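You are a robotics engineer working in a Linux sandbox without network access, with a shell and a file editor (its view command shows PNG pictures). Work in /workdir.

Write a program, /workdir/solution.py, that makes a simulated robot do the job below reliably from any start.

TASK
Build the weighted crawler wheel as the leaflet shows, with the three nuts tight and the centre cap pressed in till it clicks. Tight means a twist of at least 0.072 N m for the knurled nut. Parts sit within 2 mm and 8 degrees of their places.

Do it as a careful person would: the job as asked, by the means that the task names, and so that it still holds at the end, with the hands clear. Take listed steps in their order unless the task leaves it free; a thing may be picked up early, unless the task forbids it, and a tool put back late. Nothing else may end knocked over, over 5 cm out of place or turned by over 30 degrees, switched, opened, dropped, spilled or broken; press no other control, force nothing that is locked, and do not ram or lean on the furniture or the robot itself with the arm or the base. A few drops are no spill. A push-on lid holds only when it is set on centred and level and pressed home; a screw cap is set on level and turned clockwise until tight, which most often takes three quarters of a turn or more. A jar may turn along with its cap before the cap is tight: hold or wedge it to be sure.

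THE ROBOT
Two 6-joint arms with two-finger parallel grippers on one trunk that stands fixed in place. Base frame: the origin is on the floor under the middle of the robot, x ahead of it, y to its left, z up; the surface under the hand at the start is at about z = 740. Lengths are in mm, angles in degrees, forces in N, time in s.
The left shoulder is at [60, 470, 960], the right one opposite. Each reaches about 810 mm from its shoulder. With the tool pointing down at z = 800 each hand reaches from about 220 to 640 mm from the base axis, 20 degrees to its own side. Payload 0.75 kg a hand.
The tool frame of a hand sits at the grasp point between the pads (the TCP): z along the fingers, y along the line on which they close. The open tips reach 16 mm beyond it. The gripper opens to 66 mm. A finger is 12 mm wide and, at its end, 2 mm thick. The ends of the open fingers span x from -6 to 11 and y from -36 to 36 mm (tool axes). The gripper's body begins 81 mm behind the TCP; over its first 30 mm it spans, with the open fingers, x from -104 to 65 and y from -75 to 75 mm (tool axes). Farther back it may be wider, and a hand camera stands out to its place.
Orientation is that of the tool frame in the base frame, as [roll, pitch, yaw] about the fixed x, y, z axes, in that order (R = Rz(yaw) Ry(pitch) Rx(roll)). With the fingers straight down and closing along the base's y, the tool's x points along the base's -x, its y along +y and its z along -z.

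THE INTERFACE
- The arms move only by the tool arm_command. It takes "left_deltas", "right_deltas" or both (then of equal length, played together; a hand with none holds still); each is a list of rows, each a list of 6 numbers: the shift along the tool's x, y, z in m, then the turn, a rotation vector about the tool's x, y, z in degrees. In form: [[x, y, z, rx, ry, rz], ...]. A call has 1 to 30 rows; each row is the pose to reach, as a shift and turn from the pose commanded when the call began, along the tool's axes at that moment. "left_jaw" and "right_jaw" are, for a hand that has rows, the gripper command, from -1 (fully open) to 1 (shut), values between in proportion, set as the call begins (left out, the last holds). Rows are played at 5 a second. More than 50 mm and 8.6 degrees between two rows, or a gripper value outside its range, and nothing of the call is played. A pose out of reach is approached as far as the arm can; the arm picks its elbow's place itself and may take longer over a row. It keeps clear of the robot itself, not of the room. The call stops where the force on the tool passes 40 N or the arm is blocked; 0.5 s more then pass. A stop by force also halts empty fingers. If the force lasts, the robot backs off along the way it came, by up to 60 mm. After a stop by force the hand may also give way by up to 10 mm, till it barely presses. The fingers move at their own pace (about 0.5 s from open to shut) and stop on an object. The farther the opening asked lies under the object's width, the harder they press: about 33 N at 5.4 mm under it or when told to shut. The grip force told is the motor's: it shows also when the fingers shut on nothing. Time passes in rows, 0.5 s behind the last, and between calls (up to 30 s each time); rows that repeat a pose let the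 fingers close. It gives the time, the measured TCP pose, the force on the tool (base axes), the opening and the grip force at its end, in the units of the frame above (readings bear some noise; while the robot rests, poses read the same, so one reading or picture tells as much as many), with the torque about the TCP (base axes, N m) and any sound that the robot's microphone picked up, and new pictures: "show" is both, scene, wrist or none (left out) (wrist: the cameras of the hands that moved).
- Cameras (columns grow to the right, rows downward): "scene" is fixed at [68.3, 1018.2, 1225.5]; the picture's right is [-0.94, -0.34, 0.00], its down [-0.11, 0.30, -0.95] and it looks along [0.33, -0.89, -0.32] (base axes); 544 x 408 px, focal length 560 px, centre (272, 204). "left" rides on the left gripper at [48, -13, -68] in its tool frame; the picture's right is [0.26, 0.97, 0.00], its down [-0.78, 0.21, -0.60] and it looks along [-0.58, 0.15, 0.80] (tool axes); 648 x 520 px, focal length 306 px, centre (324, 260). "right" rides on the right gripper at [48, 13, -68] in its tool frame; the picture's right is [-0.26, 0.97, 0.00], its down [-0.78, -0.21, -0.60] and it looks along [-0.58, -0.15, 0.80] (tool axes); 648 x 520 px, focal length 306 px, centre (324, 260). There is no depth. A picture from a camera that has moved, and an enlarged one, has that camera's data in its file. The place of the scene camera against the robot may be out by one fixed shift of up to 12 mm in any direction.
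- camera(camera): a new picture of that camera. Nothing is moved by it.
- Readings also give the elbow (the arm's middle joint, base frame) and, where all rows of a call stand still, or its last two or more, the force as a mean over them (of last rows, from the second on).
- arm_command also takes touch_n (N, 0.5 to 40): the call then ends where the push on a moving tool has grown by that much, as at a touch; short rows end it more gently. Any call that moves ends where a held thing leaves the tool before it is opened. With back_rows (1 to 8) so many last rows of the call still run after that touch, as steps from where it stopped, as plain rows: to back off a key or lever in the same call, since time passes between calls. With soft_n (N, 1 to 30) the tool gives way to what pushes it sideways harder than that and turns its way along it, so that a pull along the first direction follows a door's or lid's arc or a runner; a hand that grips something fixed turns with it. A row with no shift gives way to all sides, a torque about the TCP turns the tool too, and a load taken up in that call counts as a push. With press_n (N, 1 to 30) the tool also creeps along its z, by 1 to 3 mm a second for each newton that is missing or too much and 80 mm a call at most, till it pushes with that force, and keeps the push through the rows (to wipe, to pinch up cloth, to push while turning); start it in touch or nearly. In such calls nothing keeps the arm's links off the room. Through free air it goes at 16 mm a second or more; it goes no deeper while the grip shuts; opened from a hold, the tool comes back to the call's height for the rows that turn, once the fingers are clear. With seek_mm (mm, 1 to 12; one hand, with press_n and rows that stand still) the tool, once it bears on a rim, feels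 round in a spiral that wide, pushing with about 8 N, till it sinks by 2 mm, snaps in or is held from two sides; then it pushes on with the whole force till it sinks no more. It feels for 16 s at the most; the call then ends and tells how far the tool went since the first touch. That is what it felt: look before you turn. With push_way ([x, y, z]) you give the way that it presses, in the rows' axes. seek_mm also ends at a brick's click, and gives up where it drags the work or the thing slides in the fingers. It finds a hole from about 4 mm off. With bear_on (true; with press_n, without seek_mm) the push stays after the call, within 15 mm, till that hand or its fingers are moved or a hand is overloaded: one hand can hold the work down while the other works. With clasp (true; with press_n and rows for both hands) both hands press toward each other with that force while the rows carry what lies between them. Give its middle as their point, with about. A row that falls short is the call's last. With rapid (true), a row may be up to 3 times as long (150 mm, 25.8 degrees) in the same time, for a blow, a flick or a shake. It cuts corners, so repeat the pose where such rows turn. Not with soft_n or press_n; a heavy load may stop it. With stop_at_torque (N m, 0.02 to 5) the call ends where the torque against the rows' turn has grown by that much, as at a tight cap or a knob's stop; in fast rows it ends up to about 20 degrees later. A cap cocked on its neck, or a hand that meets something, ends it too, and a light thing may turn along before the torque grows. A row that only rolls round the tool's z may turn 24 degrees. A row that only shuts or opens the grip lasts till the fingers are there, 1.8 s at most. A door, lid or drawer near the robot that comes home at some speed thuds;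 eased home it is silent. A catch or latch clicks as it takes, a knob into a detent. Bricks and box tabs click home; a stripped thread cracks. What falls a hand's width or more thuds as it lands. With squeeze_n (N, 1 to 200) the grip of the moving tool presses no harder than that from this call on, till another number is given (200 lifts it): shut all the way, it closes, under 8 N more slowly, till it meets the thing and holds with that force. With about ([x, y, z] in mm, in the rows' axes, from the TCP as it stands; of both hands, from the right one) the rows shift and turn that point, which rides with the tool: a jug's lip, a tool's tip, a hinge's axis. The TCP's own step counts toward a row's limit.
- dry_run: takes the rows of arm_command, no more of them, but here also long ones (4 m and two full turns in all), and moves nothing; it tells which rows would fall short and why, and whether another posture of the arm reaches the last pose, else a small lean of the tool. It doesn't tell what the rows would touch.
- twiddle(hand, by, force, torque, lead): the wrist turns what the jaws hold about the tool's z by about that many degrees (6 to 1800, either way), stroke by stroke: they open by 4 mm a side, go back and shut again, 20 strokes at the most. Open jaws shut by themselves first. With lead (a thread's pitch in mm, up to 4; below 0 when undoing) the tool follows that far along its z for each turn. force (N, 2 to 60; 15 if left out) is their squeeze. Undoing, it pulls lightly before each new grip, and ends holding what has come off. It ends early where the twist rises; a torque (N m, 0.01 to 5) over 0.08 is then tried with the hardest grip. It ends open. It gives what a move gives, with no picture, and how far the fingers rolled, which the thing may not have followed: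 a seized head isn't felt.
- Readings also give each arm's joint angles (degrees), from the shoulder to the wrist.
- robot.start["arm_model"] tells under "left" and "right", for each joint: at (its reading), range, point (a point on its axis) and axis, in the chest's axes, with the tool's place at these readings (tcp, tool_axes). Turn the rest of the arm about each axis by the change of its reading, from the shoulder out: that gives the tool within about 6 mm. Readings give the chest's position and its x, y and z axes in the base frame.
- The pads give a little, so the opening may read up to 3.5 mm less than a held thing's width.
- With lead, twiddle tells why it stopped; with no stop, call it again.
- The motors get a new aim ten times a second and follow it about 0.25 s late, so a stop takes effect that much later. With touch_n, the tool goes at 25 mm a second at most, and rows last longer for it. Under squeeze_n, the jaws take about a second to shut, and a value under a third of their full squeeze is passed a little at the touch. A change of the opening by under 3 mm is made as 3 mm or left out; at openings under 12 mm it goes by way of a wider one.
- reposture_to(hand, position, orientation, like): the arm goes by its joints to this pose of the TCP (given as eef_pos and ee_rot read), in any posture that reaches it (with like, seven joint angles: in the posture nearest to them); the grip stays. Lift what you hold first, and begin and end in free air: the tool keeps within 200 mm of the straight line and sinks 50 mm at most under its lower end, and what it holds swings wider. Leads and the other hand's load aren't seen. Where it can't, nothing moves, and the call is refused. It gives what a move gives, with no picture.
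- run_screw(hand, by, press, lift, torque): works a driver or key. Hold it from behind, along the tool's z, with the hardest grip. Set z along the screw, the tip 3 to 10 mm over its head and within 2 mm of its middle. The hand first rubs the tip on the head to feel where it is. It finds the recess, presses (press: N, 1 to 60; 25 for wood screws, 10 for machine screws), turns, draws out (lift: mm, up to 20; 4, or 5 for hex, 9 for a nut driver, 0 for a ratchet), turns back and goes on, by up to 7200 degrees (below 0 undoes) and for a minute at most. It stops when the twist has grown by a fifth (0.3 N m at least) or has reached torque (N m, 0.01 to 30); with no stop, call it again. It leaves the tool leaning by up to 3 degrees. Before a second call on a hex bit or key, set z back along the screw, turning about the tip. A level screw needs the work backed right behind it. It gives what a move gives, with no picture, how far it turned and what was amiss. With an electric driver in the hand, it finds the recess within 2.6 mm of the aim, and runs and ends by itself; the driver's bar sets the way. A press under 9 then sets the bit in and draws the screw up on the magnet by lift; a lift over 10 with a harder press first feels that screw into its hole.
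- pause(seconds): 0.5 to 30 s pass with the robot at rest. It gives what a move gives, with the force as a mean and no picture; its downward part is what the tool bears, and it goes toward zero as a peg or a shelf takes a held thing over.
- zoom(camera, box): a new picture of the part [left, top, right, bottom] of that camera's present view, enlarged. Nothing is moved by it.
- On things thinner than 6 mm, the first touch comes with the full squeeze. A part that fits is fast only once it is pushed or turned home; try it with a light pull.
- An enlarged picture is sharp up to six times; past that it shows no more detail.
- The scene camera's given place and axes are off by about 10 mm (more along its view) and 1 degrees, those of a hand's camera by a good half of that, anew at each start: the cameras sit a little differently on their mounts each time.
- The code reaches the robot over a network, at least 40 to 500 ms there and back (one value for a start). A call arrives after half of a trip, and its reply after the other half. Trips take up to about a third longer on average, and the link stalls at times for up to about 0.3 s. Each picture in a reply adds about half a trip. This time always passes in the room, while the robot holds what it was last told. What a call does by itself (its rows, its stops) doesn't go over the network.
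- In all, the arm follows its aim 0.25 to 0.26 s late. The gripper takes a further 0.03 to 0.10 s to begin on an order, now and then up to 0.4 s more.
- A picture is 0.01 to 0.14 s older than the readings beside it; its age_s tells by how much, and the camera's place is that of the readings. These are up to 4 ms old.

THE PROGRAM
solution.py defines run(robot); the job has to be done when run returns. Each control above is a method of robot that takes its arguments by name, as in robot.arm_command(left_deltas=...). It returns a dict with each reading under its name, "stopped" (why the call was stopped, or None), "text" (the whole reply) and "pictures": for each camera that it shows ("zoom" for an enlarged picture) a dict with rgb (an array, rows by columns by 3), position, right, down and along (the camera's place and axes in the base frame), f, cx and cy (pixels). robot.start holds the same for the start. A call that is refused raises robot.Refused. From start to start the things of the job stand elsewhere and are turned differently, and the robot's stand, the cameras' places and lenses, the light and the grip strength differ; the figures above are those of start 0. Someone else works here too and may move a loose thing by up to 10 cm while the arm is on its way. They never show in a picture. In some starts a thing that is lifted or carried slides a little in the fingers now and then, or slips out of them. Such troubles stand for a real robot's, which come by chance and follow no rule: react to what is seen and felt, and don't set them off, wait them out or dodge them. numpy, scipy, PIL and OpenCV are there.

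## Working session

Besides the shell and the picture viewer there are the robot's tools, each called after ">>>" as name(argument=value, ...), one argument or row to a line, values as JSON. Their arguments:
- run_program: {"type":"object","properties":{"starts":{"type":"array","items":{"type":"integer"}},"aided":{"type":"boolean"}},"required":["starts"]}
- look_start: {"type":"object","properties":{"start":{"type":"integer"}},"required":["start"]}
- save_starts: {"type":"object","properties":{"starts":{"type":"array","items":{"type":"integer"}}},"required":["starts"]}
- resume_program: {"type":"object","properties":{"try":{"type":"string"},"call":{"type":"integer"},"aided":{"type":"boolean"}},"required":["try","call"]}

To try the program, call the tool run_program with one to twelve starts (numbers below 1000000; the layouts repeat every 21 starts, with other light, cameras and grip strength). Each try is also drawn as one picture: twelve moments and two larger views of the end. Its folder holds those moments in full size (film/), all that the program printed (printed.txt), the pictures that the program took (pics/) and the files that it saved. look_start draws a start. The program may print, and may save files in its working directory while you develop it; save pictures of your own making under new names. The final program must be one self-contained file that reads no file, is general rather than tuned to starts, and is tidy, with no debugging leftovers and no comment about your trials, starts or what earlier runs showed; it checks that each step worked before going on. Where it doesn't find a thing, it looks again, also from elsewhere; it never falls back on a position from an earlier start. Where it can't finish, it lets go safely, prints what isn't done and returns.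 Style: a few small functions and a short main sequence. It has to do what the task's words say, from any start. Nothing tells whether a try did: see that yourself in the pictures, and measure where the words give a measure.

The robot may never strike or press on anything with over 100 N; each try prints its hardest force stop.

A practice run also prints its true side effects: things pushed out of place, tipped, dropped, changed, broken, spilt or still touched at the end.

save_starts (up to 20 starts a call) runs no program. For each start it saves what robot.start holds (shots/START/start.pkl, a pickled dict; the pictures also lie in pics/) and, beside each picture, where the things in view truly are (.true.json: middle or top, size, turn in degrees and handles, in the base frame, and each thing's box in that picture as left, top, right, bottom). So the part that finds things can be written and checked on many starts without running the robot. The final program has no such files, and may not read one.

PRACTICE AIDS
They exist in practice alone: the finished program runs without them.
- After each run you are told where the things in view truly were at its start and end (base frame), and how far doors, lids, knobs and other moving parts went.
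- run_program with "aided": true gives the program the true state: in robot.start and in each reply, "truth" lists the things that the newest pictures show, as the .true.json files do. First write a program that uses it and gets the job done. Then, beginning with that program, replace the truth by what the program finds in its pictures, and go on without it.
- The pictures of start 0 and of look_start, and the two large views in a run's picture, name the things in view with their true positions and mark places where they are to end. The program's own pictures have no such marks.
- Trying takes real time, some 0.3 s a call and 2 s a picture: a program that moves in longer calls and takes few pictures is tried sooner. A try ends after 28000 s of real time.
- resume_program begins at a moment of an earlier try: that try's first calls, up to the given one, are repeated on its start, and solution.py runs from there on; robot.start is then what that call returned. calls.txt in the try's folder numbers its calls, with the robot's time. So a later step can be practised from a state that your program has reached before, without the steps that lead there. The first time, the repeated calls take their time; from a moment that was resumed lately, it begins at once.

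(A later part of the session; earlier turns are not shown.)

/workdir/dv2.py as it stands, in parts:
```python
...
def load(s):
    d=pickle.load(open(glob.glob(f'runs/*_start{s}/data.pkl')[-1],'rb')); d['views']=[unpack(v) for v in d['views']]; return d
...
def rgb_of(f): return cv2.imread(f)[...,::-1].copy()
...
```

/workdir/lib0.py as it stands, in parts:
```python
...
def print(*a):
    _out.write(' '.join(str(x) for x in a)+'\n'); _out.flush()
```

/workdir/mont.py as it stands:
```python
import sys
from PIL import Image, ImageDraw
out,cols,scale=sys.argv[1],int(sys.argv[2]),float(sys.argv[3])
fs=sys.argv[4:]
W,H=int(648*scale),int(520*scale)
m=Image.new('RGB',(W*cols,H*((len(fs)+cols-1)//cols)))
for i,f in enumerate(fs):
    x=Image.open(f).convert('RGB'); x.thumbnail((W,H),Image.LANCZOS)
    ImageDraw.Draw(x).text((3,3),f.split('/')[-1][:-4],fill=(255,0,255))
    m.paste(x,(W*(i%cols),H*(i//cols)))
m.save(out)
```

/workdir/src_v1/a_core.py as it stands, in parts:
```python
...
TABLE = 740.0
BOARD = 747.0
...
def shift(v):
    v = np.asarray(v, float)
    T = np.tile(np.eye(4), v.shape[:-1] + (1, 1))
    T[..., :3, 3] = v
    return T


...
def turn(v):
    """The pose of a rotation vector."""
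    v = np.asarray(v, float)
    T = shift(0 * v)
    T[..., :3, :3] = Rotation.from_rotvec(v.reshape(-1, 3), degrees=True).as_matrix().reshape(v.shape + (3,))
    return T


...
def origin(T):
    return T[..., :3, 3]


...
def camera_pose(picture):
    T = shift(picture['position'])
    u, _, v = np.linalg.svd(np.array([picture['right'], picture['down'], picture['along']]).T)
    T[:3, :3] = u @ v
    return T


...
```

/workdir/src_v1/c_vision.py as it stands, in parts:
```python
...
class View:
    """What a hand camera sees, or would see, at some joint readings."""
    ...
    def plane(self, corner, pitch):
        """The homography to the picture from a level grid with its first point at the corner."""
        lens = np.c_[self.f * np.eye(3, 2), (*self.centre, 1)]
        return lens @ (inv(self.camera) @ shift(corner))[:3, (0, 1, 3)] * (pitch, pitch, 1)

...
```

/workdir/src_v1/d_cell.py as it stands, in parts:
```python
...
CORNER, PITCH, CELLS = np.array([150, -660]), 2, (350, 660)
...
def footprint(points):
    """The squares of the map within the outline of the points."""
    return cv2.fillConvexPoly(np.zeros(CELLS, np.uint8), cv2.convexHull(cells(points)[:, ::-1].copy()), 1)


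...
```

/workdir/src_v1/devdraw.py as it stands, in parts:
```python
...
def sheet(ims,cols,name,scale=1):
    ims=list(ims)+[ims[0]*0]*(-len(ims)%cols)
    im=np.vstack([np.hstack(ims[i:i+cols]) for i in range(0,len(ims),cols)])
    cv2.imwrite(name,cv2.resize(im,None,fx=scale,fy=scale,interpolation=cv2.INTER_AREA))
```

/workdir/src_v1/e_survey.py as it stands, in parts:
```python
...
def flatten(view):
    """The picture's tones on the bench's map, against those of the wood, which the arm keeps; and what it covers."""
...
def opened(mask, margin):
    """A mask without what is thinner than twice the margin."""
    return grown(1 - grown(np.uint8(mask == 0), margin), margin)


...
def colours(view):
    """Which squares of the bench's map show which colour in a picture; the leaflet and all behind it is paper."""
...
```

```bash
cd /workdir && cat src/dev.py dv2.py mk.sh fin.py q14.py mo.sh; ls runs | tail -40
```

```text
# ---- dev harness
import pickle, time, builtins, base64, zlib, traceback
np.set_printoptions(precision=2, suppress=True, linewidth=200)
_out=open('dbg.txt','w'); _L=[None]; _shown=[0]
def dbg(*a):
    _out.write('[%d %.0fs c%.0f] '%(_L[0].n,_L[0].clock,time.process_time())+' '.join('%.2f'%x if isinstance(x,float) else str(x) for x in a)+'\n'); _out.flush()
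def show(view,items):
    _shown[0]+=1
    cv2.imwrite('o_%04d_%03d.jpg'%(_L[0].n,_shown[0]),overlay(view,items),[1,88])
    d={k:v for k,v in view.__dict__.items() if k not in('arm','load','rgb')}; d.update(mount=view.arm.mount,side=view.arm.side,n=_L[0].n,items=[(SHAPES.get(id(s)),T) for s,T in items],load=view.load and (SHAPES.get(id(view.load[0])),view.load[1]))
    with open('views.pkl','ab') as f: pickle.dump(d,f)
SHAPES={id(v):k for k,v in list(globals().items()) if isinstance(v,Shape)}
KINDS={k:v for k,v in list(globals().items()) if isinstance(v,Kind)}
def things(r,name): return [t for t in r['truth'] if t['name']==name]
class Log:
    def __init__(s, robot):
        s._r=robot; s.start=robot.start; s.Refused=robot.Refused; s.n=0; s.last=robot.start; s.truth=None; s.seen={}; s.clock=0; _L[0]=s
    def __getattr__(s,name):
        f=getattr(s._r,name)
        def g(**kw):
            r=f(**kw); s.n+=1; s.last=r; s.clock=r.get('clock',s.clock)
            if r.get('truth'):
                s.truth=r['truth']
                for t in s.truth: s.seen[t['name'],tuple(t.get('centre',[0]))]=t
            ex=[l for l in r['text'].split('\n') if not l.startswith(('clock','left_','right_','chest','pictures','left joints allow','right joints allow'))]
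            if name not in('zoom','camera') and (ex or r.get('stopped')): dbg('   #',name,r.get('stopped'),ex)
            return r
        return g
def _kn(k): return [n for n,v in KINDS.items() if v is k][0]
def checkpoint(cell,label):
    _L[0].pause(seconds=.5)
    P=lambda p: None if p is None else (_kn(p.kind),p.pose,p.grip,p.score)
    st=dict(clock=_L[0].last['clock'],n=_L[0].n,label=label,ground=cell.ground,barrel=P(cell.barrel),loose=[P(p) for p in cell.loose],fitted=[(_kn(k),T) for k,T in cell.fitted],
        rest={k:v for k,v in cell.__dict__.items() if k not in('arms','ground','barrel','loose','fitted')},
        arms=[{k:(v if k!='load' else None if v is None else cell.loose.index(v) if v in cell.loose else -1) for k,v in a.__dict__.items() if k not in('robot','pair')} for a in cell.arms])
    open('ck_%04d_%s.txt'%(_L[0].n,label),'w').write(base64.b64encode(zlib.compress(pickle.dumps(st))).decode())
    dbg('==== checkpoint',label,_L[0].last.get('clock'))
def restore(robot,text):
    S=[pickle.loads(zlib.decompress(base64.b64decode(t))) for t in text.split()]; st=min(S,key=lambda s:abs(s.get('clock',1e4)-robot.start.get('clock',1e4))); c=Cell.__new__(Cell); robot.n=st['n']
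    def P(x):
        if x is None: return None
        p=Part(KINDS[x[0]],x[1]); p.grip=x[2]; p.score=x[3] if len(x)>3 else .8; return p
    c.__dict__.update(st['rest']); c.ground=st['ground']; c.barrel=P(st['barrel']); c.loose=[P(x) for x in st['loose']]; c.fitted=[(KINDS[k],T) for k,T in st['fitted']]; c.arms=[]
    for d in st['arms']:
        a=Arm.__new__(Arm); a.snapped=False; a.__dict__.update(d); a.robot=robot; a.load=None if d['load'] is None else c.barrel if d['load']<0 else c.loose[d['load']]; c.arms.append(a); a.pair=c.arms
    return c
STATE=None
STOP=99
TRUE_NAMES={'barrel':'wheel barrel','tyre':'crawler tyre'}
def nearest_truth(kind,T):
    m=origin(T@shift(kind.shape.middle)); L=[t for t in (_L[0].truth or []) if t['name']==TRUE_NAMES.get(kind.name,kind.name)]
    if not L: return 'T none'
    t=min(L,key=lambda t:norm(t['centre']-m)); return 'T %s d%.0f tilt %s yaw %s'%(t['centre'],norm(t['centre']-m),t.get('tilt'),t.get('yaw'))
def wheel_truth():
    L=_L[0].truth or []; b=[t for t in L if t['name']=='wheel barrel']
    if not b: return 'none'
    b=b[0]; return (b['centre'],b.get('yaw'),b.get('tilt'),[(t['centre'][2],round((t.get('yaw',0)-b.get('yaw',0))%360)) for t in L if t['name']=='knurled nut' and t['centre'][2]>785])

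def run(robot):
    robot = Log(robot)
    cell, steps = restore(robot, STATE) if STATE else Cell(robot), plan()
    steps = steps[getattr(cell, 'done', 0):]
    while steps and attempt(cell, *steps[0]):
        cell.done = getattr(cell, 'done', 0) + 1; checkpoint(cell, 's%d' % cell.done)
        if cell.done >= STOP: break
        steps.pop(0)
    stand_clear(cell)
    print('Not done: ' + '; '.join(step[0] for step in steps) if steps else 'The wheel is built.')
for f in('a_core','b_shapes','c_vision','d_cell','e_survey','f_handle','g_build','h_nuts','devdraw'): exec(open(f'src/{f}.py').read())
import pickle,glob,time
np.set_printoptions(precision=2,suppress=True,linewidth=200)
def dbg(*a): pass
def show(*a): pass
def nearest_truth(*a): pass
def unpack(d):
    v=View.__new__(View); v.__dict__.update(d); v.load=None; v.arm=type('A',(),dict(mount=d['mount'],side=d['side'])); return v
def load(s):
    d=pickle.load(open(glob.glob(f'runs/*_start{s}/data.pkl')[-1],'rb')); d['views']=[unpack(v) for v in d['views']]; return d
STARTS=[63,65,66,67,68,70,72,75,76,77,78,80]
NAMES={'brass slug':SLUGS,'hex hub':HUBS,'knurled nut':NUTS,'centre cap':CAPS,'spoked face':FACES,'bead ring':RINGS,'crawler tyre':TYRES,'wheel barrel':BARRELS}
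import json
def shots(run):
    out=[]; f=open(f'runs/{run}/views.pkl','rb')
    while True:
        try: d=pickle.load(f)
        except EOFError: return out
        out.append(d)
def picture(run,n,name='zoom'):
    return cv2.imread(glob.glob(f'runs/{run}/pics/%03d_{name}.png'%n)[0])[...,::-1].copy()
def picture_files(run):
    calls=[int(l.split()[0]) for l in open(f'runs/{run}/calls.txt') if l.split()[-1] in('zoom','camera')]
    files=sorted((f for f in glob.glob(f'runs/{run}/pics/*.png') if '/000_' not in f),key=lambda f:int(f.split('/')[-1].split('_')[0]))
    return dict(zip(calls[-len(files):],files))
def rgb_of(f): return cv2.imread(f)[...,::-1].copy()
def view_of(d,files):
    v=unpack(d); v.rgb=rgb_of(files[d['n']]); return v
def overview_of(d,files):
    n=max(k for k,f in files.items() if k<d['n'] and 'zoom' not in f and d['side'] in f); v=unpack(d); v.rgb=rgb_of(files[n]); j=json.load(open(files[n][:-3]+'json'))
    v.f=j['f']; v.centre=np.array([j['cx'],j['cy']])-.5; return v,n
import base64,zlib
KINDS={k:v for k,v in list(globals().items()) if isinstance(v,Kind)}
def restore(f):
    st=pickle.loads(zlib.decompress(base64.b64decode(open(glob.glob(f)[0]).read()))); c=Cell.__new__(Cell)
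    def P(x):
        if x is None: return None
        p=Part(KINDS[x[0]],x[1]); p.grip=x[2]; p.score=x[3]; return p
    c.__dict__.update(st['rest']); c.ground=st['ground']; c.barrel=P(st['barrel']); c.loose=[P(x) for x in st['loose']]; c.fitted=[(KINDS[k],T) for k,T in st['fitted']]; c.arms=[]
    for d in st['arms']:
        a=Arm.__new__(Arm); a.__dict__.update(d); a.load=None; c.arms.append(a); a.pair=c.arms
    return c
#!/bin/bash
# mk.sh STOP [checkpoint files]
cat src/[a-i]_*.py src/dev.py src/devdraw.py > solution.py; echo "STOP=$1" >> solution.py; shift
if [ -n "$1" ]; then echo "STATE='$(for f in "$@"; do cat $f; echo -n ' '; done)'" >> solution.py; fi
python -m py_compile solution.py && wc -l solution.py
"""Writes the tidy single-file program (argument: target file)."""
import glob,re,sys,ast
out=[]
for f in sorted(glob.glob('src/[a-i]_*.py')):
    for l in open(f).read().split('\n')[:-1]:
        if l.lstrip().startswith('dbg('): continue
        out.append(re.sub(r"; dbg\(.*$",'',l))
s='\n'.join(out)+'\n'
assert 'dbg' not in s and 'show(' not in s and 'truth' not in s.lower()
open(sys.argv[1],'w').write(s)
tree=ast.parse(s); names=[n for n in ast.walk(tree) if isinstance(n,ast.Name)]
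import builtins,collections
loads=collections.Counter(n.id for n in names if isinstance(n.ctx,ast.Load))
top=set()
for n in tree.body:
    if isinstance(n,(ast.FunctionDef,ast.ClassDef)): top.add(n.name)
    elif isinstance(n,ast.Assign): top|={x.id for t in n.targets for x in ast.walk(t) if isinstance(x,ast.Name)}
    elif isinstance(n,(ast.Import,ast.ImportFrom)): top|={a.asname or a.name for a in n.names}
print('unused top:',[t for t in top if not loads[t]])
attrs=collections.Counter(n.attr for n in ast.walk(tree) if isinstance(n,ast.Attribute) and isinstance(n.ctx,ast.Load))
for c in tree.body:
    if isinstance(c,ast.ClassDef): print('unused in',c.name,[m.name for m in c.body if isinstance(m,ast.FunctionDef) and not attrs[m.name] and m.name[0]!='_'],{n.attr for n in ast.walk(c) if isinstance(n,ast.Attribute) and isinstance(n.ctx,ast.Store) and not attrs[n.attr]})
fns=[n for n in tree.body if isinstance(n,ast.FunctionDef)]+[m for c in tree.body if isinstance(c,ast.ClassDef) for m in c.body if isinstance(m,ast.FunctionDef)]
for fn in fns:
    st={n.id for n in ast.walk(fn) if isinstance(n,ast.Name) and isinstance(n.ctx,ast.Store)}|{a.arg for n in ast.walk(fn) if isinstance(n,ast.arguments) for a in n.args+[x for x in (n.vararg,n.kwarg) if x]}|{n.name for n in ast.walk(fn) if isinstance(n,(ast.FunctionDef,ast.ExceptHandler)) and n is not fn and n.name}
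    ld={n.id for n in ast.walk(fn) if isinstance(n,ast.Name) and isinstance(n.ctx,ast.Load)}
    if st-ld-{'_','self'}: print('unused local',fn.name,st-ld-{'_','self'})
    if ld-st-top-set(dir(builtins)): print('UNDEFINED',fn.name,ld-st-top-set(dir(builtins)))
    if (st&top): print('shadow',fn.name,st&top)
print(len(out),'lines; longest',max(map(len,out)),[i+1 for i,l in enumerate(out) if len(l)>125],'functions',len(fns))
exec(open('dv2.py').read())
import sys,collections
rng=np.random.default_rng(int(sys.argv[1])); tally=collections.Counter(); t0=time.time()
def play(c,p,log):
    for k in range(5):
        arm,n=choose_grip(c,p,0); tool=p.pose@p.kind.grips[n]; hit=intrusion(c.relief(without=p),tool[None],gape(p.kind),2)[0]
        log.append('%s t%.0f c%.0f s%.0f i%.0f'%(arm.side[0],lean(tool@ry(180)),p.kind.costs[n],slack(arm.joints(tool)),hit))
        if p.kind.direct[n]: return k+1
        arm.q=arm.joints(tool); p.grip=inv(p.kind.grips[n])@nudge(rng.normal(0,1,6)*(0,0,.7,0,1.5,0),p.shape.middle); arm.load=p
        try: pose=choose_place(c,arm)
        finally: arm.load=None
        arm.q=arm.joints(pose@inv(p.grip)); log.append('-> %s lean %.0f'%(origin(pose)[:2].round(),lean(pose)))
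        p.pose=rested(p.kind,shift(rng.normal(0,1.5,3)*(1,1,.5))@pose@rz(0))
    return 9
for ck in sorted(glob.glob('runs/030_*/ck_*_s3.txt')+glob.glob('runs/029_*/ck_*_s3.txt')):
    c=restore(ck); parts=[p for p in c.loose if not (lean(p.pose)<20) or not p.kind.small]
    for p in parts:
        log=[]; keep=p.pose; m=p.middle
        try: k=play(c,p,log)
        except Trouble as e: k=str(e)[:12]
        p.pose=keep; tally[p.kind.name,k]+=1
        if k not in(1,2,3): print(ck[9:17],p.kind.name,m.round(),k,log)
    if len(sys.argv)>2:
      for trial in range(int(sys.argv[2])):
        kind=[HUBS,SLUGS,NUTS,CAPS][trial%4]; h=c.relief()
        while True:
            m=np.array([rng.uniform(240,640),rng.uniform(-480,480),0]); 
            if lookup(grown(h,22),m)<748 and lookup(grown(h,22),m)==-lookup(grown(-h,22),m): break
        over=kind in(NUTS,CAPS) and rng.random()<.3
        m[2]=lookup(h,m)+(kind.shape.height if over else kind.width)/2
        p=Part(kind,rested(kind,shift(m)@rz(rng.uniform(0,360))@ry(180 if over else 90)@rz(30)@shift(-kind.shape.middle))); c.loose.append(p); log=[]
        try: k=play(c,p,log)
        except Trouble as e: k=str(e)[:12]
        c.loose.remove(p); tally['R '+kind.name,k]+=1
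        if k not in(1,2,3): print('R',ck[9:17],kind.name,over,m.round(),k,log)
print(sorted(tally.items(),key=str),time.time()-t0)
#!/bin/bash
# mo.sh cols scale files...
c=$1; s=$2; shift; shift; python mont.py v/a.png $c $s "$@"
030_start106
030_start107
030_start108
030_start109
030_start110
030_start113
030_start117
030_start118
030_start120
030_start122
030_start124
031_start105
032_start105
033_start105
034_start105
035_start130
035_start131
035_start132
035_start133
035_start135
035_start136
035_start137
035_start140
035_start142
035_start144
035_start145
035_start146
036_start130
037_start1008
037_start1009
037_start1010
037_start1011
037_start1013
037_start1016
037_start1018
037_start1020
037_start1021
037_start1023
037_start1025
037_start1027
```

```bash
cd /workdir && for s in 1009 1011 1013 1020 1021 1023 1025 1027; do echo "== $s"; cat runs/037_start$s/printed.txt; ls runs/037_start$s | tr '\n' ' '; echo; done; head -5 runs/037_start1013/calls.txt; cat runs/037_start1013/pics/010_*.json | head -50
```

```text
== 1009
A nut is tight: it resists 0.120 N m.
A nut is tight: it resists 0.114 N m.
A nut is tight: it resists 0.120 N m.
Could not fit a centre cap: the centre cap is not where it was.
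Could not fit a centre cap: the centre cap is not where it was.
Could not fit a centre cap: the centre cap is not where it was.
Could not fit a centre cap: the centre cap is not where it was.
The wheel is built.
calls.txt film film.png pics printed.txt solution.py 
== 1011
Could not fit a hex hub: the hex hub is not where it was.
A nut is tight: it resists 0.090 N m.
Could not fit a knurled nut: the knurled nut is not in the fingers.
Could not tighten a nut: the left arm was stopped (stopped in row 25 (left hand): the held thing left the tool; the commanded pose is now the measured one).
A nut is tight: it resists 0.120 N m.
A nut is tight: it resists 0.114 N m.
The wheel is built.
calls.txt film film.png pics printed.txt solution.py 
== 1013
Could not set the barrel up: the spoked face is not where it was.
Could not fit a hex hub: the wheel is not where it was.
Could not fit a hex hub: the wheel is not where it was.
Could not fit a hex hub: the wheel is not where it was.
Could not fit a hex hub: the wheel is not where it was.
Could not fit a hex hub: the wheel is not where it was.
Could not fit a hex hub: the wheel is not where it was.
Not done: fit a hex hub; fit a brass slug; fit a brass slug; fit a brass slug; fit a brass slug; fit a brass slug; fit a brass slug; fit a spoked face; fit a tyre; fit a bead ring; fit a knurled nut; tighten a nut; fit a knurled nut; tighten a nut; fit a knurled nut; tighten a nut; fit a centre cap
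calls.txt film film.png pics printed.txt solution.py 
== 1020
A nut is tight: it resists 0.090 N m.
Could not fit a knurled nut: the knurled nut is not where it was.
A nut is tight: it resists 0.096 N m.
A nut is tight: it resists 0.096 N m.
The wheel is built.
calls.txt film film.png pics printed.txt solution.py 
== 1021
Could not fit a hex hub: the hex hub is not in the fingers.
A nut is tight: it resists 0.120 N m.
A nut is tight: it resists 0.120 N m.
A nut is tight: it resists 0.120 N m.
The wheel is built.
calls.txt film film.png pics printed.txt solution.py 
== 1023
Could not tighten a nut: the left arm was stopped (stopped in row 24 (left hand): the held thing left the tool; the commanded pose is now the measured one).
Could not tighten a nut: the left arm was stopped (stopped in row 25 (left hand): the held thing left the tool; the commanded pose is now the measured one).
A nut is tight: it resists 0.120 N m.
A nut is tight: it resists 0.120 N m.
A nut is tight: it resists 0.108 N m.
The wheel is built.
calls.txt film film.png pics printed.txt solution.py 
== 1025
Could not set the barrel up: the left arm was stopped (stopped in row 8 (left hand): the held thing left the tool; the commanded pose is now the measured one).
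A nut is tight: it resists 0.096 N m.
A nut is tight: it resists 0.090 N m.
Could not fit a knurled nut: the knurled nut cannot be reached where it lies.
Could not fit a knurled nut: the knurled nut cannot be reached where it lies.
Could not fit a knurled nut: the knurled nut cannot be reached where it lies.
Could not fit a knurled nut: the knurled nut cannot be reached where it lies.
Could not fit a knurled nut: the knurled nut cannot be reached where it lies.
Could not fit a knurled nut: the knurled nut cannot be reached where it lies.
Not done: fit a knurled nut; tighten a nut; fit a centre cap
calls.txt film film.png pics printed.txt solution.py 
== 1027
A nut is tight: it resists 0.120 N m.
Could not tighten a nut: the fingers have lost hold of a nut.
Could not tighten a nut: the fingers have lost hold of a nut.
Could not tighten a nut: the fingers have lost hold of a nut.
Could not tighten a nut: the fingers have lost hold of a nut.
Could not tighten a nut: the fingers have lost hold of a nut.
Could not tighten a nut: the fingers have lost hold of a nut.
Not done: tighten a nut; fit a knurled nut; tighten a nut; fit a centre cap
calls.txt film film.png pics printed.txt solution.py 
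1 1.8 s reposture_to
2 3.2 s arm_command
3 3.3 s zoom
4 4.8 s arm_command
5 4.9 s zoomcat: 'runs/037_start1013/pics/010_*.json': No such file or directory
```

```bash
cd /workdir && grep -h 'sits' runs/035_*/dbg.txt | awk '{print $5,$6,$7,$8,$9,$10}' | grep knurled | sort -k3 -n | head -50; echo; grep -h '   sits' runs/035_*/dbg.txt | grep -v knurled | awk '{k=$5" "$6; s=$7; if ($5=="tyre"){k=$5; s=$6}; a[k]=a[k]" "s} END{for(k in a) print k, a[k]}'
```

```text
knurled nut 0.71 0.75 739.39 0.23
knurled nut 0.76 0.06 740.35 0.26
knurled nut 0.77 0.08 740.87 0.36
knurled nut 0.78 0.21 739.55 1.08
knurled nut 0.81 0.17 740.51 1.15
knurled nut 0.83 0.09 739.79 0.17
knurled nut 0.83 0.12 739.66 0.30
knurled nut 0.84 0.12 740.36 0.93
knurled nut 0.84 0.15 739.51 0.27
knurled nut 0.85 0.02 741.36 0.51
knurled nut 0.85 0.09 740.97 0.33
knurled nut 0.86 0.28 740.86 0.36
knurled nut 0.87 0.20 739.91 0.57
knurled nut 0.88 0.06 741.45 0.48
knurled nut 0.88 0.12 739.97 0.61
knurled nut 0.89 0.01 740.61 0.98
knurled nut 0.89 0.03 740.30 0.51
knurled nut 0.89 0.03 741.79 0.67
knurled nut 0.89 0.07 740.21 0.47
knurled nut 0.89 0.08 740.75 0.44
knurled nut 0.90 0.09 740.87 1.46
knurled nut 0.90 0.10 741.11 0.88
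knurled nut 0.91 0.04 740.48 0.81
knurled nut 0.91 0.04 741.36 1.06
knurled nut 0.92 0.00 740.25 0.65
knurled nut 0.92 0.06 739.59 0.86
knurled nut 0.94 0.03 739.35 0.32
knurled nut 0.94 0.04 739.41 0.08
knurled nut 0.94 0.05 739.67 0.04
knurled nut 0.95 0.01 740.59 0.49
knurled nut 0.95 0.03 740.17 0.85
knurled nut 0.95 0.03 740.86 0.10
knurled nut 0.96 0.01 739.70 0.79
knurled nut 0.96 0.01 740.29 0.05
knurled nut 0.97 0.10 741.13 1.78
knurled nut 0.99 0.02 739.38 0.76

spoked face  0.66 0.81 0.82 0.77 0.78 0.85 0.74 0.83 0.84 0.82 0.85 0.85
bead ring  0.74 0.65 0.84 0.86 0.86 0.86 0.82 0.70 0.79 0.85 0.85 0.83
hex hub  0.80 0.80 0.80 0.75 0.83 0.80 0.83 0.79 0.78 0.78 0.84 0.82
tyre  0.68 0.67 0.67 0.67 0.68 0.72 0.73 0.59 0.64 0.67 0.65 0.64
centre cap  0.97 0.97 0.99 0.96 0.98 0.98 0.98 0.97 0.98 0.94 0.98 0.96
brass slug  0.90 0.96 0.93 0.91 0.88 0.86 0.83 0.88 0.87 0.94 0.88 0.99 0.88 0.98 0.88 0.92 0.91 0.93 0.93 0.96 0.91 0.91 0.91 0.87 0.88 0.92 0.98 0.96 0.90 0.89 0.93 0.98 0.91 0.93 0.93 0.94 0.99 0.91 0.90 0.99 0.92 0.95 0.85 0.87 0.90 0.88 0.86 0.82 0.93 0.94 0.96 0.90 0.91 0.82 0.87 0.95 0.83 0.89 0.90 0.91 0.92 0.93 0.95 0.99 0.92 0.92 0.97 0.93 0.96 0.96 0.92 0.92
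```

```bash
cd /workdir && ls runs/037_start1027/pics | tail -70 | tr '\n' ' '; cat runs/037_start1027/pics/542_zoom.json; grep -n -E 'zoom|camera' runs/037_start1027/calls.txt | tail -32; tail -3 runs/037_start1027/calls.txt; cat src/devdraw.py
```

```text
391_zoom.json 391_zoom.png 393_zoom.json 393_zoom.png 400_zoom.json 400_zoom.png 401_zoom.json 401_zoom.png 411_zoom.json 411_zoom.png 413_zoom.json 413_zoom.png 420_zoom.json 420_zoom.png 426_zoom.json 426_zoom.png 433_zoom.json 433_zoom.png 441_zoom.json 441_zoom.png 448_zoom.json 448_zoom.png 454_zoom.json 454_zoom.png 460_zoom.json 460_zoom.png 473_zoom.json 473_zoom.png 476_zoom.json 476_zoom.png 483_zoom.json 483_zoom.png 489_zoom.json 489_zoom.png 498_zoom.json 498_zoom.png 509_zoom.json 509_zoom.png 523_zoom.json 523_zoom.png 530_zoom.json 530_zoom.png 531_zoom.json 531_zoom.png 539_zoom.json 539_zoom.png 542_zoom.json 542_zoom.png 545_zoom.json 545_zoom.png 552_zoom.json 552_zoom.png 554_zoom.json 554_zoom.png 563_zoom.json 563_zoom.png 566_zoom.json 566_zoom.png 573_zoom.json 573_zoom.png 575_zoom.json 575_zoom.png 581_zoom.json 581_zoom.png 583_zoom.json 583_zoom.png 589_zoom.json 589_zoom.png 592_zoom.json 592_zoom.png {"position": [295.0, -37.4, 904.3], "right": [-0.752, 0.6572, 0.0511], "down": [0.4042, 0.3984, 0.8233], "along": [0.5206, 0.6398, -0.5652], "f": 620.0, "cx": 378.1, "cy": 526.3, "age_s": 0.018}354:354 668.7 s zoom
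364:364 688.3 s zoom
366:366 692.6 s zoom
372:372 709.2 s zoom
378:378 725.8 s zoom
384:384 742.4 s zoom
392:392 763.7 s zoom
398:398 780.2 s zoom
404:404 797.8 s zoom
410:410 814.4 s zoom
422:422 857.1 s zoom
425:425 862.0 s zoom
431:431 878.3 s zoom
437:437 893.7 s zoom
445:445 917.9 s zoom
456:456 946.9 s zoom
469:469 976.6 s zoom
476:476 996.1 s zoom
477:477 996.2 s zoom
485:485 1011.2 s zoom
487:487 1014.6 s zoom
490:490 1023.5 s zoom
497:497 1040.0 s zoom
499:499 1046.9 s zoom
508:508 1064.5 s zoom
510:510 1068.7 s zoom
517:517 1083.6 s zoom
519:519 1088.7 s zoom
525:525 1103.2 s zoom
527:527 1110.1 s zoom
533:533 1122.3 s zoom
535:535 1126.9 s zoom
539 1136.3 s arm_command
540 1137.1 s arm_command
541 1141.9 s arm_command

def overlay(view,items,scale=1):
    im=(255*(view.rgb/255.)**.7).astype(np.uint8)[...,::-1].copy()
    if scale!=1: im=cv2.resize(im,None,fx=scale,fy=scale,interpolation=cv2.INTER_CUBIC)
    for shape,T in items:
        for u in view.outline(shape,T)[1]: cv2.circle(im,tuple(int(x) for x in np.round(((u+.5)*scale-.5)*16)),14,(0,255,0),-1,cv2.LINE_AA,4)
    return im
def sheet(ims,cols,name,scale=1):
    ims=list(ims)+[ims[0]*0]*(-len(ims)%cols)
    im=np.vstack([np.hstack(ims[i:i+cols]) for i in range(0,len(ims),cols)])
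    cv2.imwrite(name,cv2.resize(im,None,fx=scale,fy=scale,interpolation=cv2.INTER_AREA))
```

```bash
cd /workdir && P=runs/037_start1027/pics; ./mo.sh 4 0.62 $P/523_zoom.png $P/530_zoom.png $P/531_zoom.png $P/539_zoom.png $P/542_zoom.png $P/545_zoom.png $P/552_zoom.png $P/554_zoom.png $P/563_zoom.png $P/566_zoom.png $P/573_zoom.png $P/592_zoom.png; sed -n 465,495p runs/037_start1027/calls.txt
```

```text
465 966.8 s reposture_to
466 972.8 s arm_command
467 973.6 s reposture_to
468 976.6 s arm_command
469 976.6 s zoom
470 979.1 s arm_command
471 980.9 s arm_command
472 982.5 s arm_command
473 984.8 s arm_command
474 991.6 s arm_command
475 996.0 s arm_command
476 996.1 s zoom
477 996.2 s zoom
478 998.9 s arm_command
479 1001.3 s arm_command
480 1002.5 s arm_command
481 1006.0 s arm_command
482 1007.7 s arm_command
483 1009.7 s arm_command
484 1011.1 s arm_command
485 1011.2 s zoom
486 1014.6 s arm_command
487 1014.6 s zoom
488 1018.6 s arm_command
489 1023.5 s arm_command
490 1023.5 s zoom
491 1025.8 s arm_command
492 1027.8 s arm_command
493 1030.7 s arm_command
494 1032.9 s arm_command
495 1033.7 s arm_command
```

View /workdir/v/a.png

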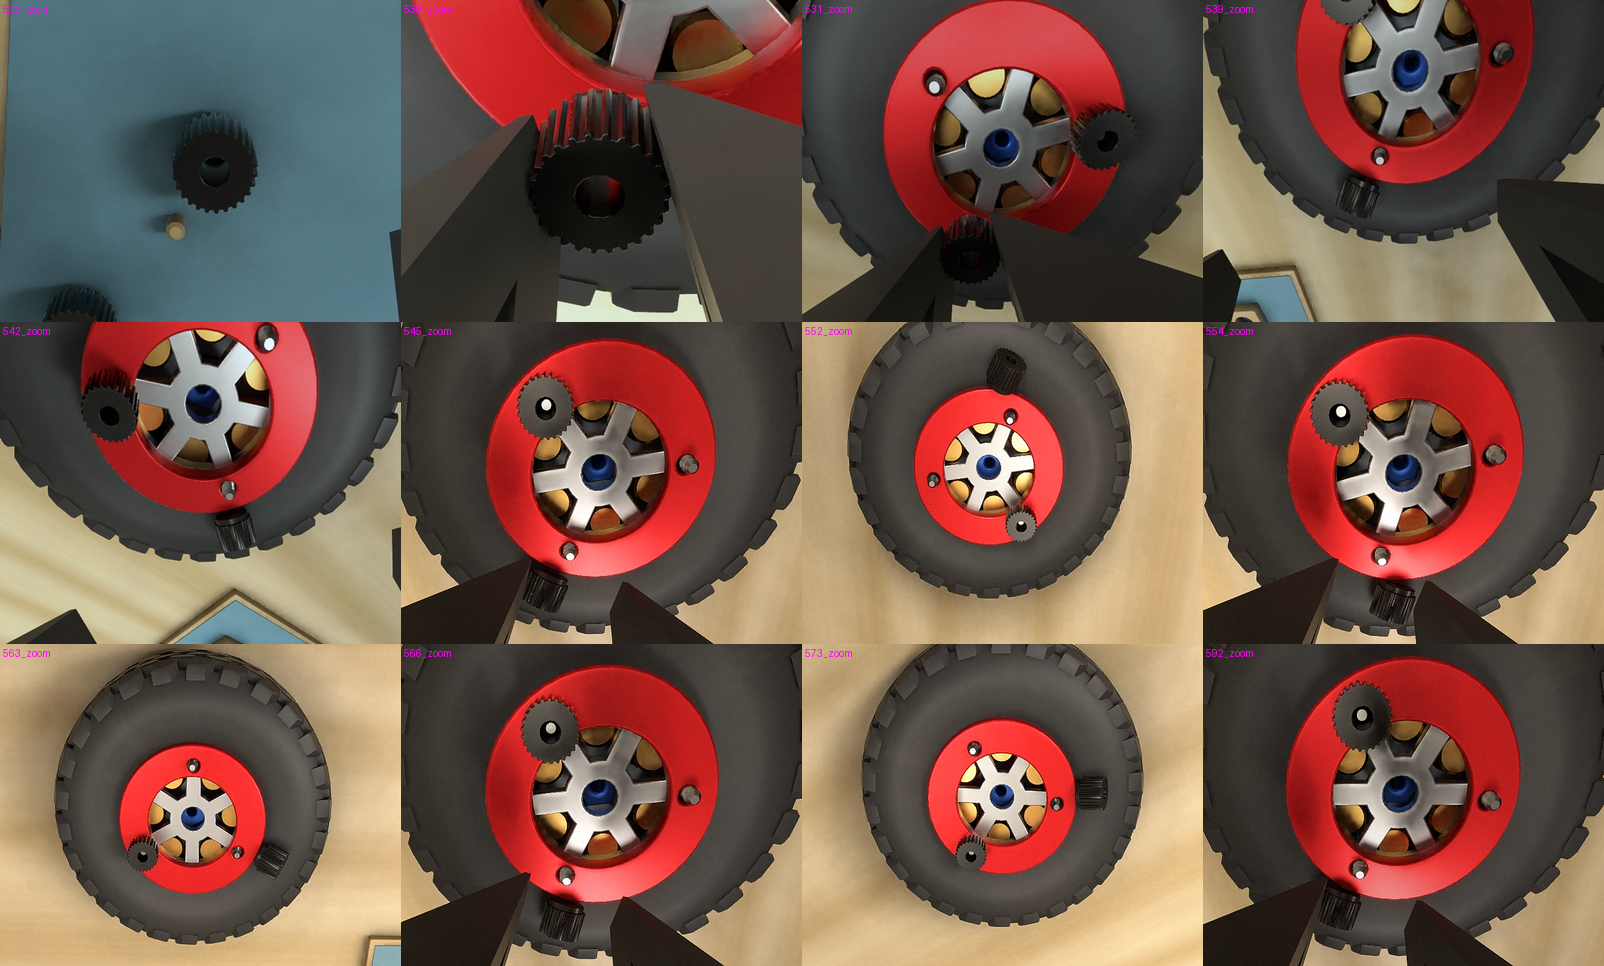

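```bash
cd /workdir && ls runs/037_start1009/pics/*.png | tail -42 | xargs -n1 basename | tr '\n' ' '; ./mo.sh 3 0.8 $(ls runs/037_start1009/pics/*_left.png runs/037_start1009/pics/*_right.png | sort -t/ -k4 -n | tail -9)
```

```text
805_zoom.png 816_zoom.png 833_zoom.png 835_zoom.png 838_zoom.png 840_zoom.png 842_zoom.png 844_zoom.png 846_left.png 848_left.png 849_zoom.png 851_left.png 853_left.png 854_zoom.png 856_zoom.png 858_zoom.png 860_zoom.png 862_left.png 864_left.png 865_zoom.png 866_zoom.png 868_left.png 870_left.png 871_zoom.png 874_zoom.png 876_zoom.png 879_zoom.png 881_left.png 883_left.png 885_left.png 887_left.png 889_left.png 891_left.png 892_zoom.png 895_zoom.png 904_zoom.png 909_zoom.png 916_zoom.png 922_zoom.png 928_zoom.png 929_zoom.png 937_zoom.png 
```

View /workdir/v/a.png

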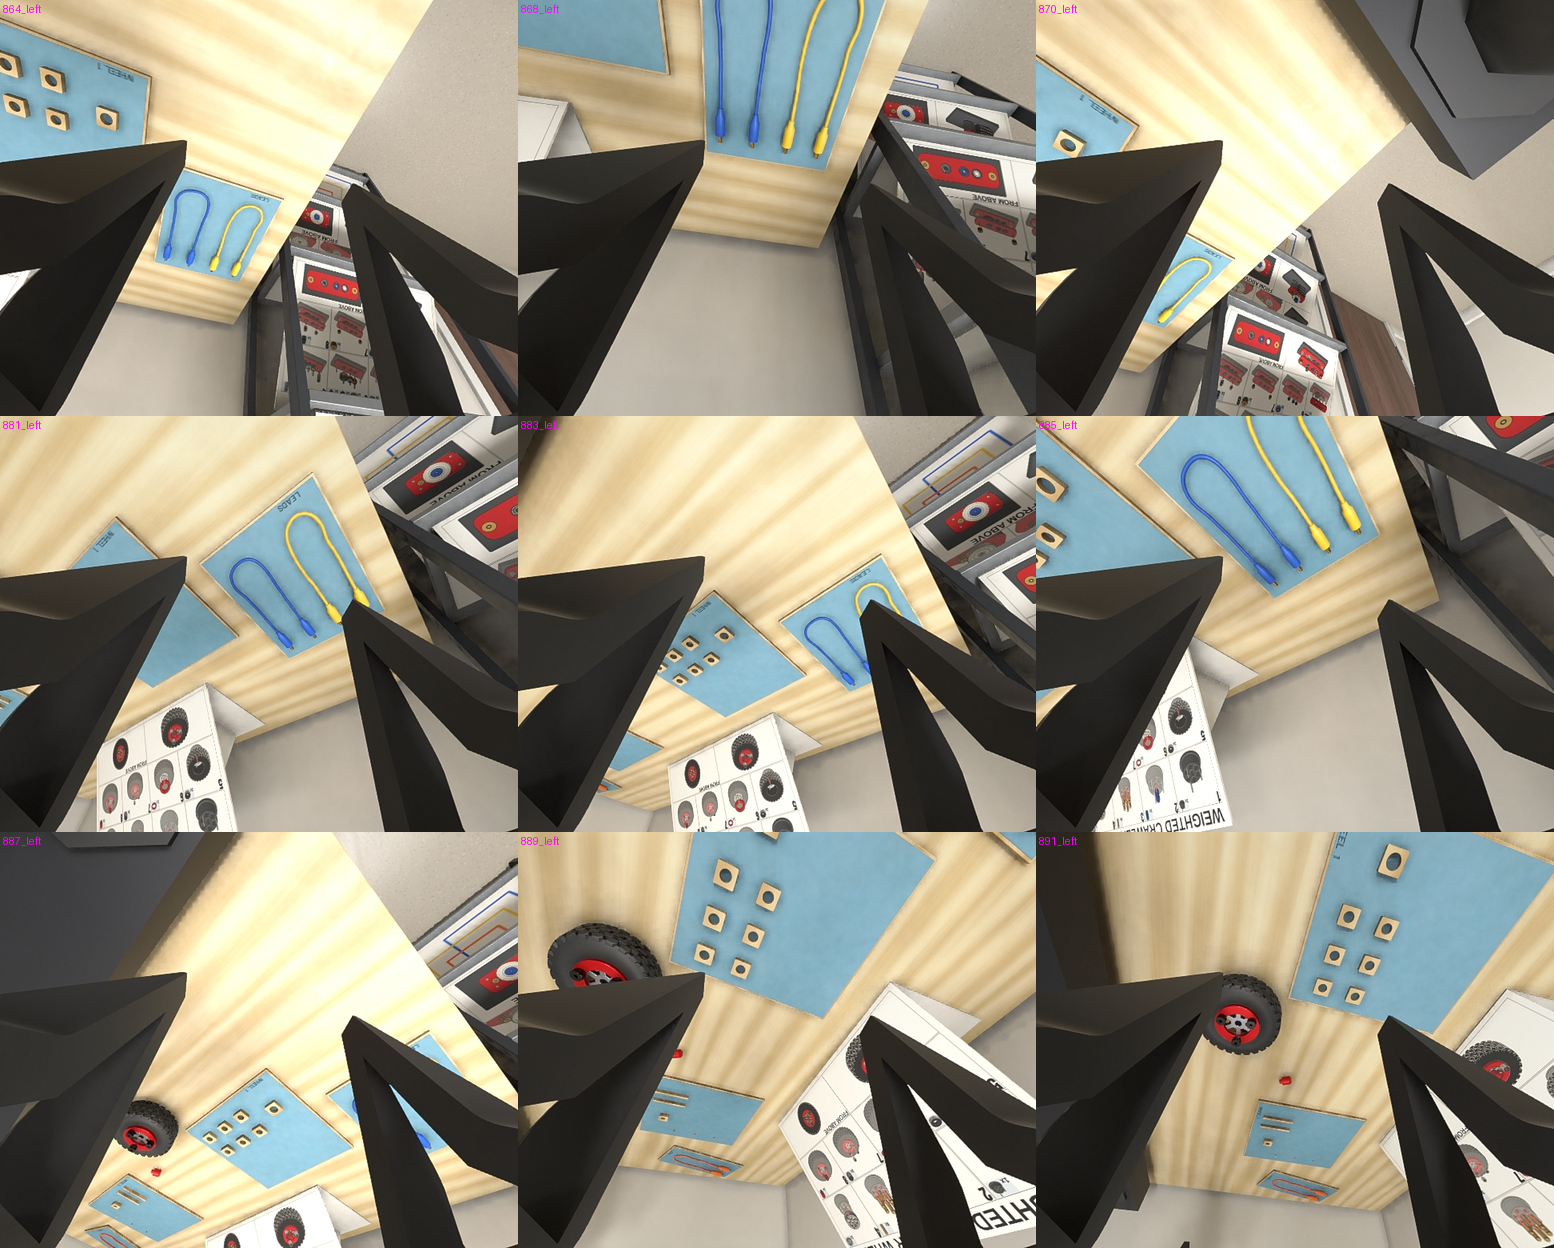

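```bash
cd /workdir && cat > r1.py <<'E'
# offline helpers for tidy runs (no views.pkl): rebuild views from pics + json
exec(open('dv2.py').read())
class FA: pass
def rawview(f,opening=66):
    j=json.load(open(f[:-3]+'json')); v=View.__new__(View); v.rgb=rgb_of(f); v.f=j['f']; v.centre=np.array([j['cx'],j['cy']])-.5
    v.camera=camera_pose(j); a=FA(); v.arm=a; a.wood=np.zeros(3); v.load=None; v.opening=opening
    return v
NOM={'left':shift((47.5,-12.6,-67.4))@turn((-31.16,-24,72.41)),'right':shift((47.5,12.6,-67.4))@turn((-25.7,-33.39,100.78))}
def sideview(f,side=None,opening=66):
    v=rawview(f,opening); side=side or ('left' if 'left' in f else 'right'); v.arm.mount=NOM[side]; v.arm.side=side; v.tool=v.camera@inv(NOM[side]); return v
def hit(v,z=TABLE):
    c=origin(v.camera); r=v.camera[:3,:3]@np.r_[(np.array([323.5,259.5])-v.centre)/v.f,1]; return c+r*(z-c[2])/r[2]
E
cat > r2.py <<'E'
exec(open('r1.py').read())
R='runs/037_start1009/pics/'
for n in (816,833,835,838,840,842,844,849,854,856,858,860,865,866,871,874,876,879,892,895):
    v=rawview(R+'%d_zoom.png'%n); print(n,origin(v.camera),hit(v))
ims=[]
for n in (846,848,851,853,862,864,868,870):
    v=sideview(R+'%d_left.png'%n); m=colours(v); flat,seen=flatten(v)
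    im=cv2.warpPerspective(v.rgb,v.plane(np.r_[CORNER,BOARD],PITCH)[:,(1,0,2)],CELLS[::-1],flags=cv2.INTER_LINEAR|cv2.WARP_INVERSE_MAP)[...,::-1].copy()
    red,yellow,light=np.moveaxis(flat,-1,0); neutral=np.hypot(red+.1,yellow+.2)<.1
    wood=opened(seen&(light>-.5)&((np.hypot(red+.38,yellow+.32)<.14)|((abs(red)<.12)&(abs(yellow)<.17)&~neutral)),8)
    im[~seen]//=3
    cv2.drawContours(im,cv2.findContours(wood,cv2.RETR_LIST,cv2.CHAIN_APPROX_NONE)[0],-1,(0,255,0),1)
    cv2.drawContours(im,cv2.findContours(footprint(np.argwhere(wood)*PITCH+CORNER),cv2.RETR_LIST,cv2.CHAIN_APPROX_NONE)[0],-1,(255,0,255),1)
    ims.append(im[:,330:].repeat(1,0))
sheet(ims,4,'v/a.png',1.2)
E
python r2.py
```

```text
816 [394.8 -13.2 891.2] [338.75  26.98 740.  ]
833 [ 392.8 -152.8  899.3] [ 406.9  -164.86  740.  ]
835 [448.9 -88.2 854.3] [ 402.37 -175.92  740.  ]
838 [ 350.3  101.6 1093.2] [373.39  18.78 740.  ]
840 [537.  604.9 862.3] [491.14 540.88 740.  ]
842 [502.9 524.8 895.5] [487.44 551.54 740.  ]
844 [ 266.8   14.2 1089.8] [376.22  41.24 740.  ]
849 [ 340.1  349.2 1058.7] [530.27 598.09 740.  ]
854 [ 262.7  342.7 1064. ] [501.96 608.14 740.  ]
856 [501.  526.1 893.9] [486.76 551.72 740.  ]
858 [501.1 526.1 894. ] [486.72 551.68 740.  ]
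860 [ 273.1   56.5 1090. ] [376.4   33.97 740.  ]
865 [ 319.1  389.5 1063.6] [524.7  585.57 740.  ]
866 [ 319.1  389.5 1063.5] [523.09 623.58 740.  ]
871 [ 261.3  340.1 1063.6] [501.35 606.95 740.  ]
874 [503.8 526.9 896.6] [488.07 551.82 740.  ]
876 [503.1 525.7 895.3] [487.62 551.72 740.  ]
879 [ 351.7  105.4 1094.7] [371.7   22.93 740.  ]
892 [ 382.5  218.2 1065.6] [474.35 -77.25 740.  ]
895 [ 417.9 -107.   888.7] [ 453.06 -113.35  740.  ]
```

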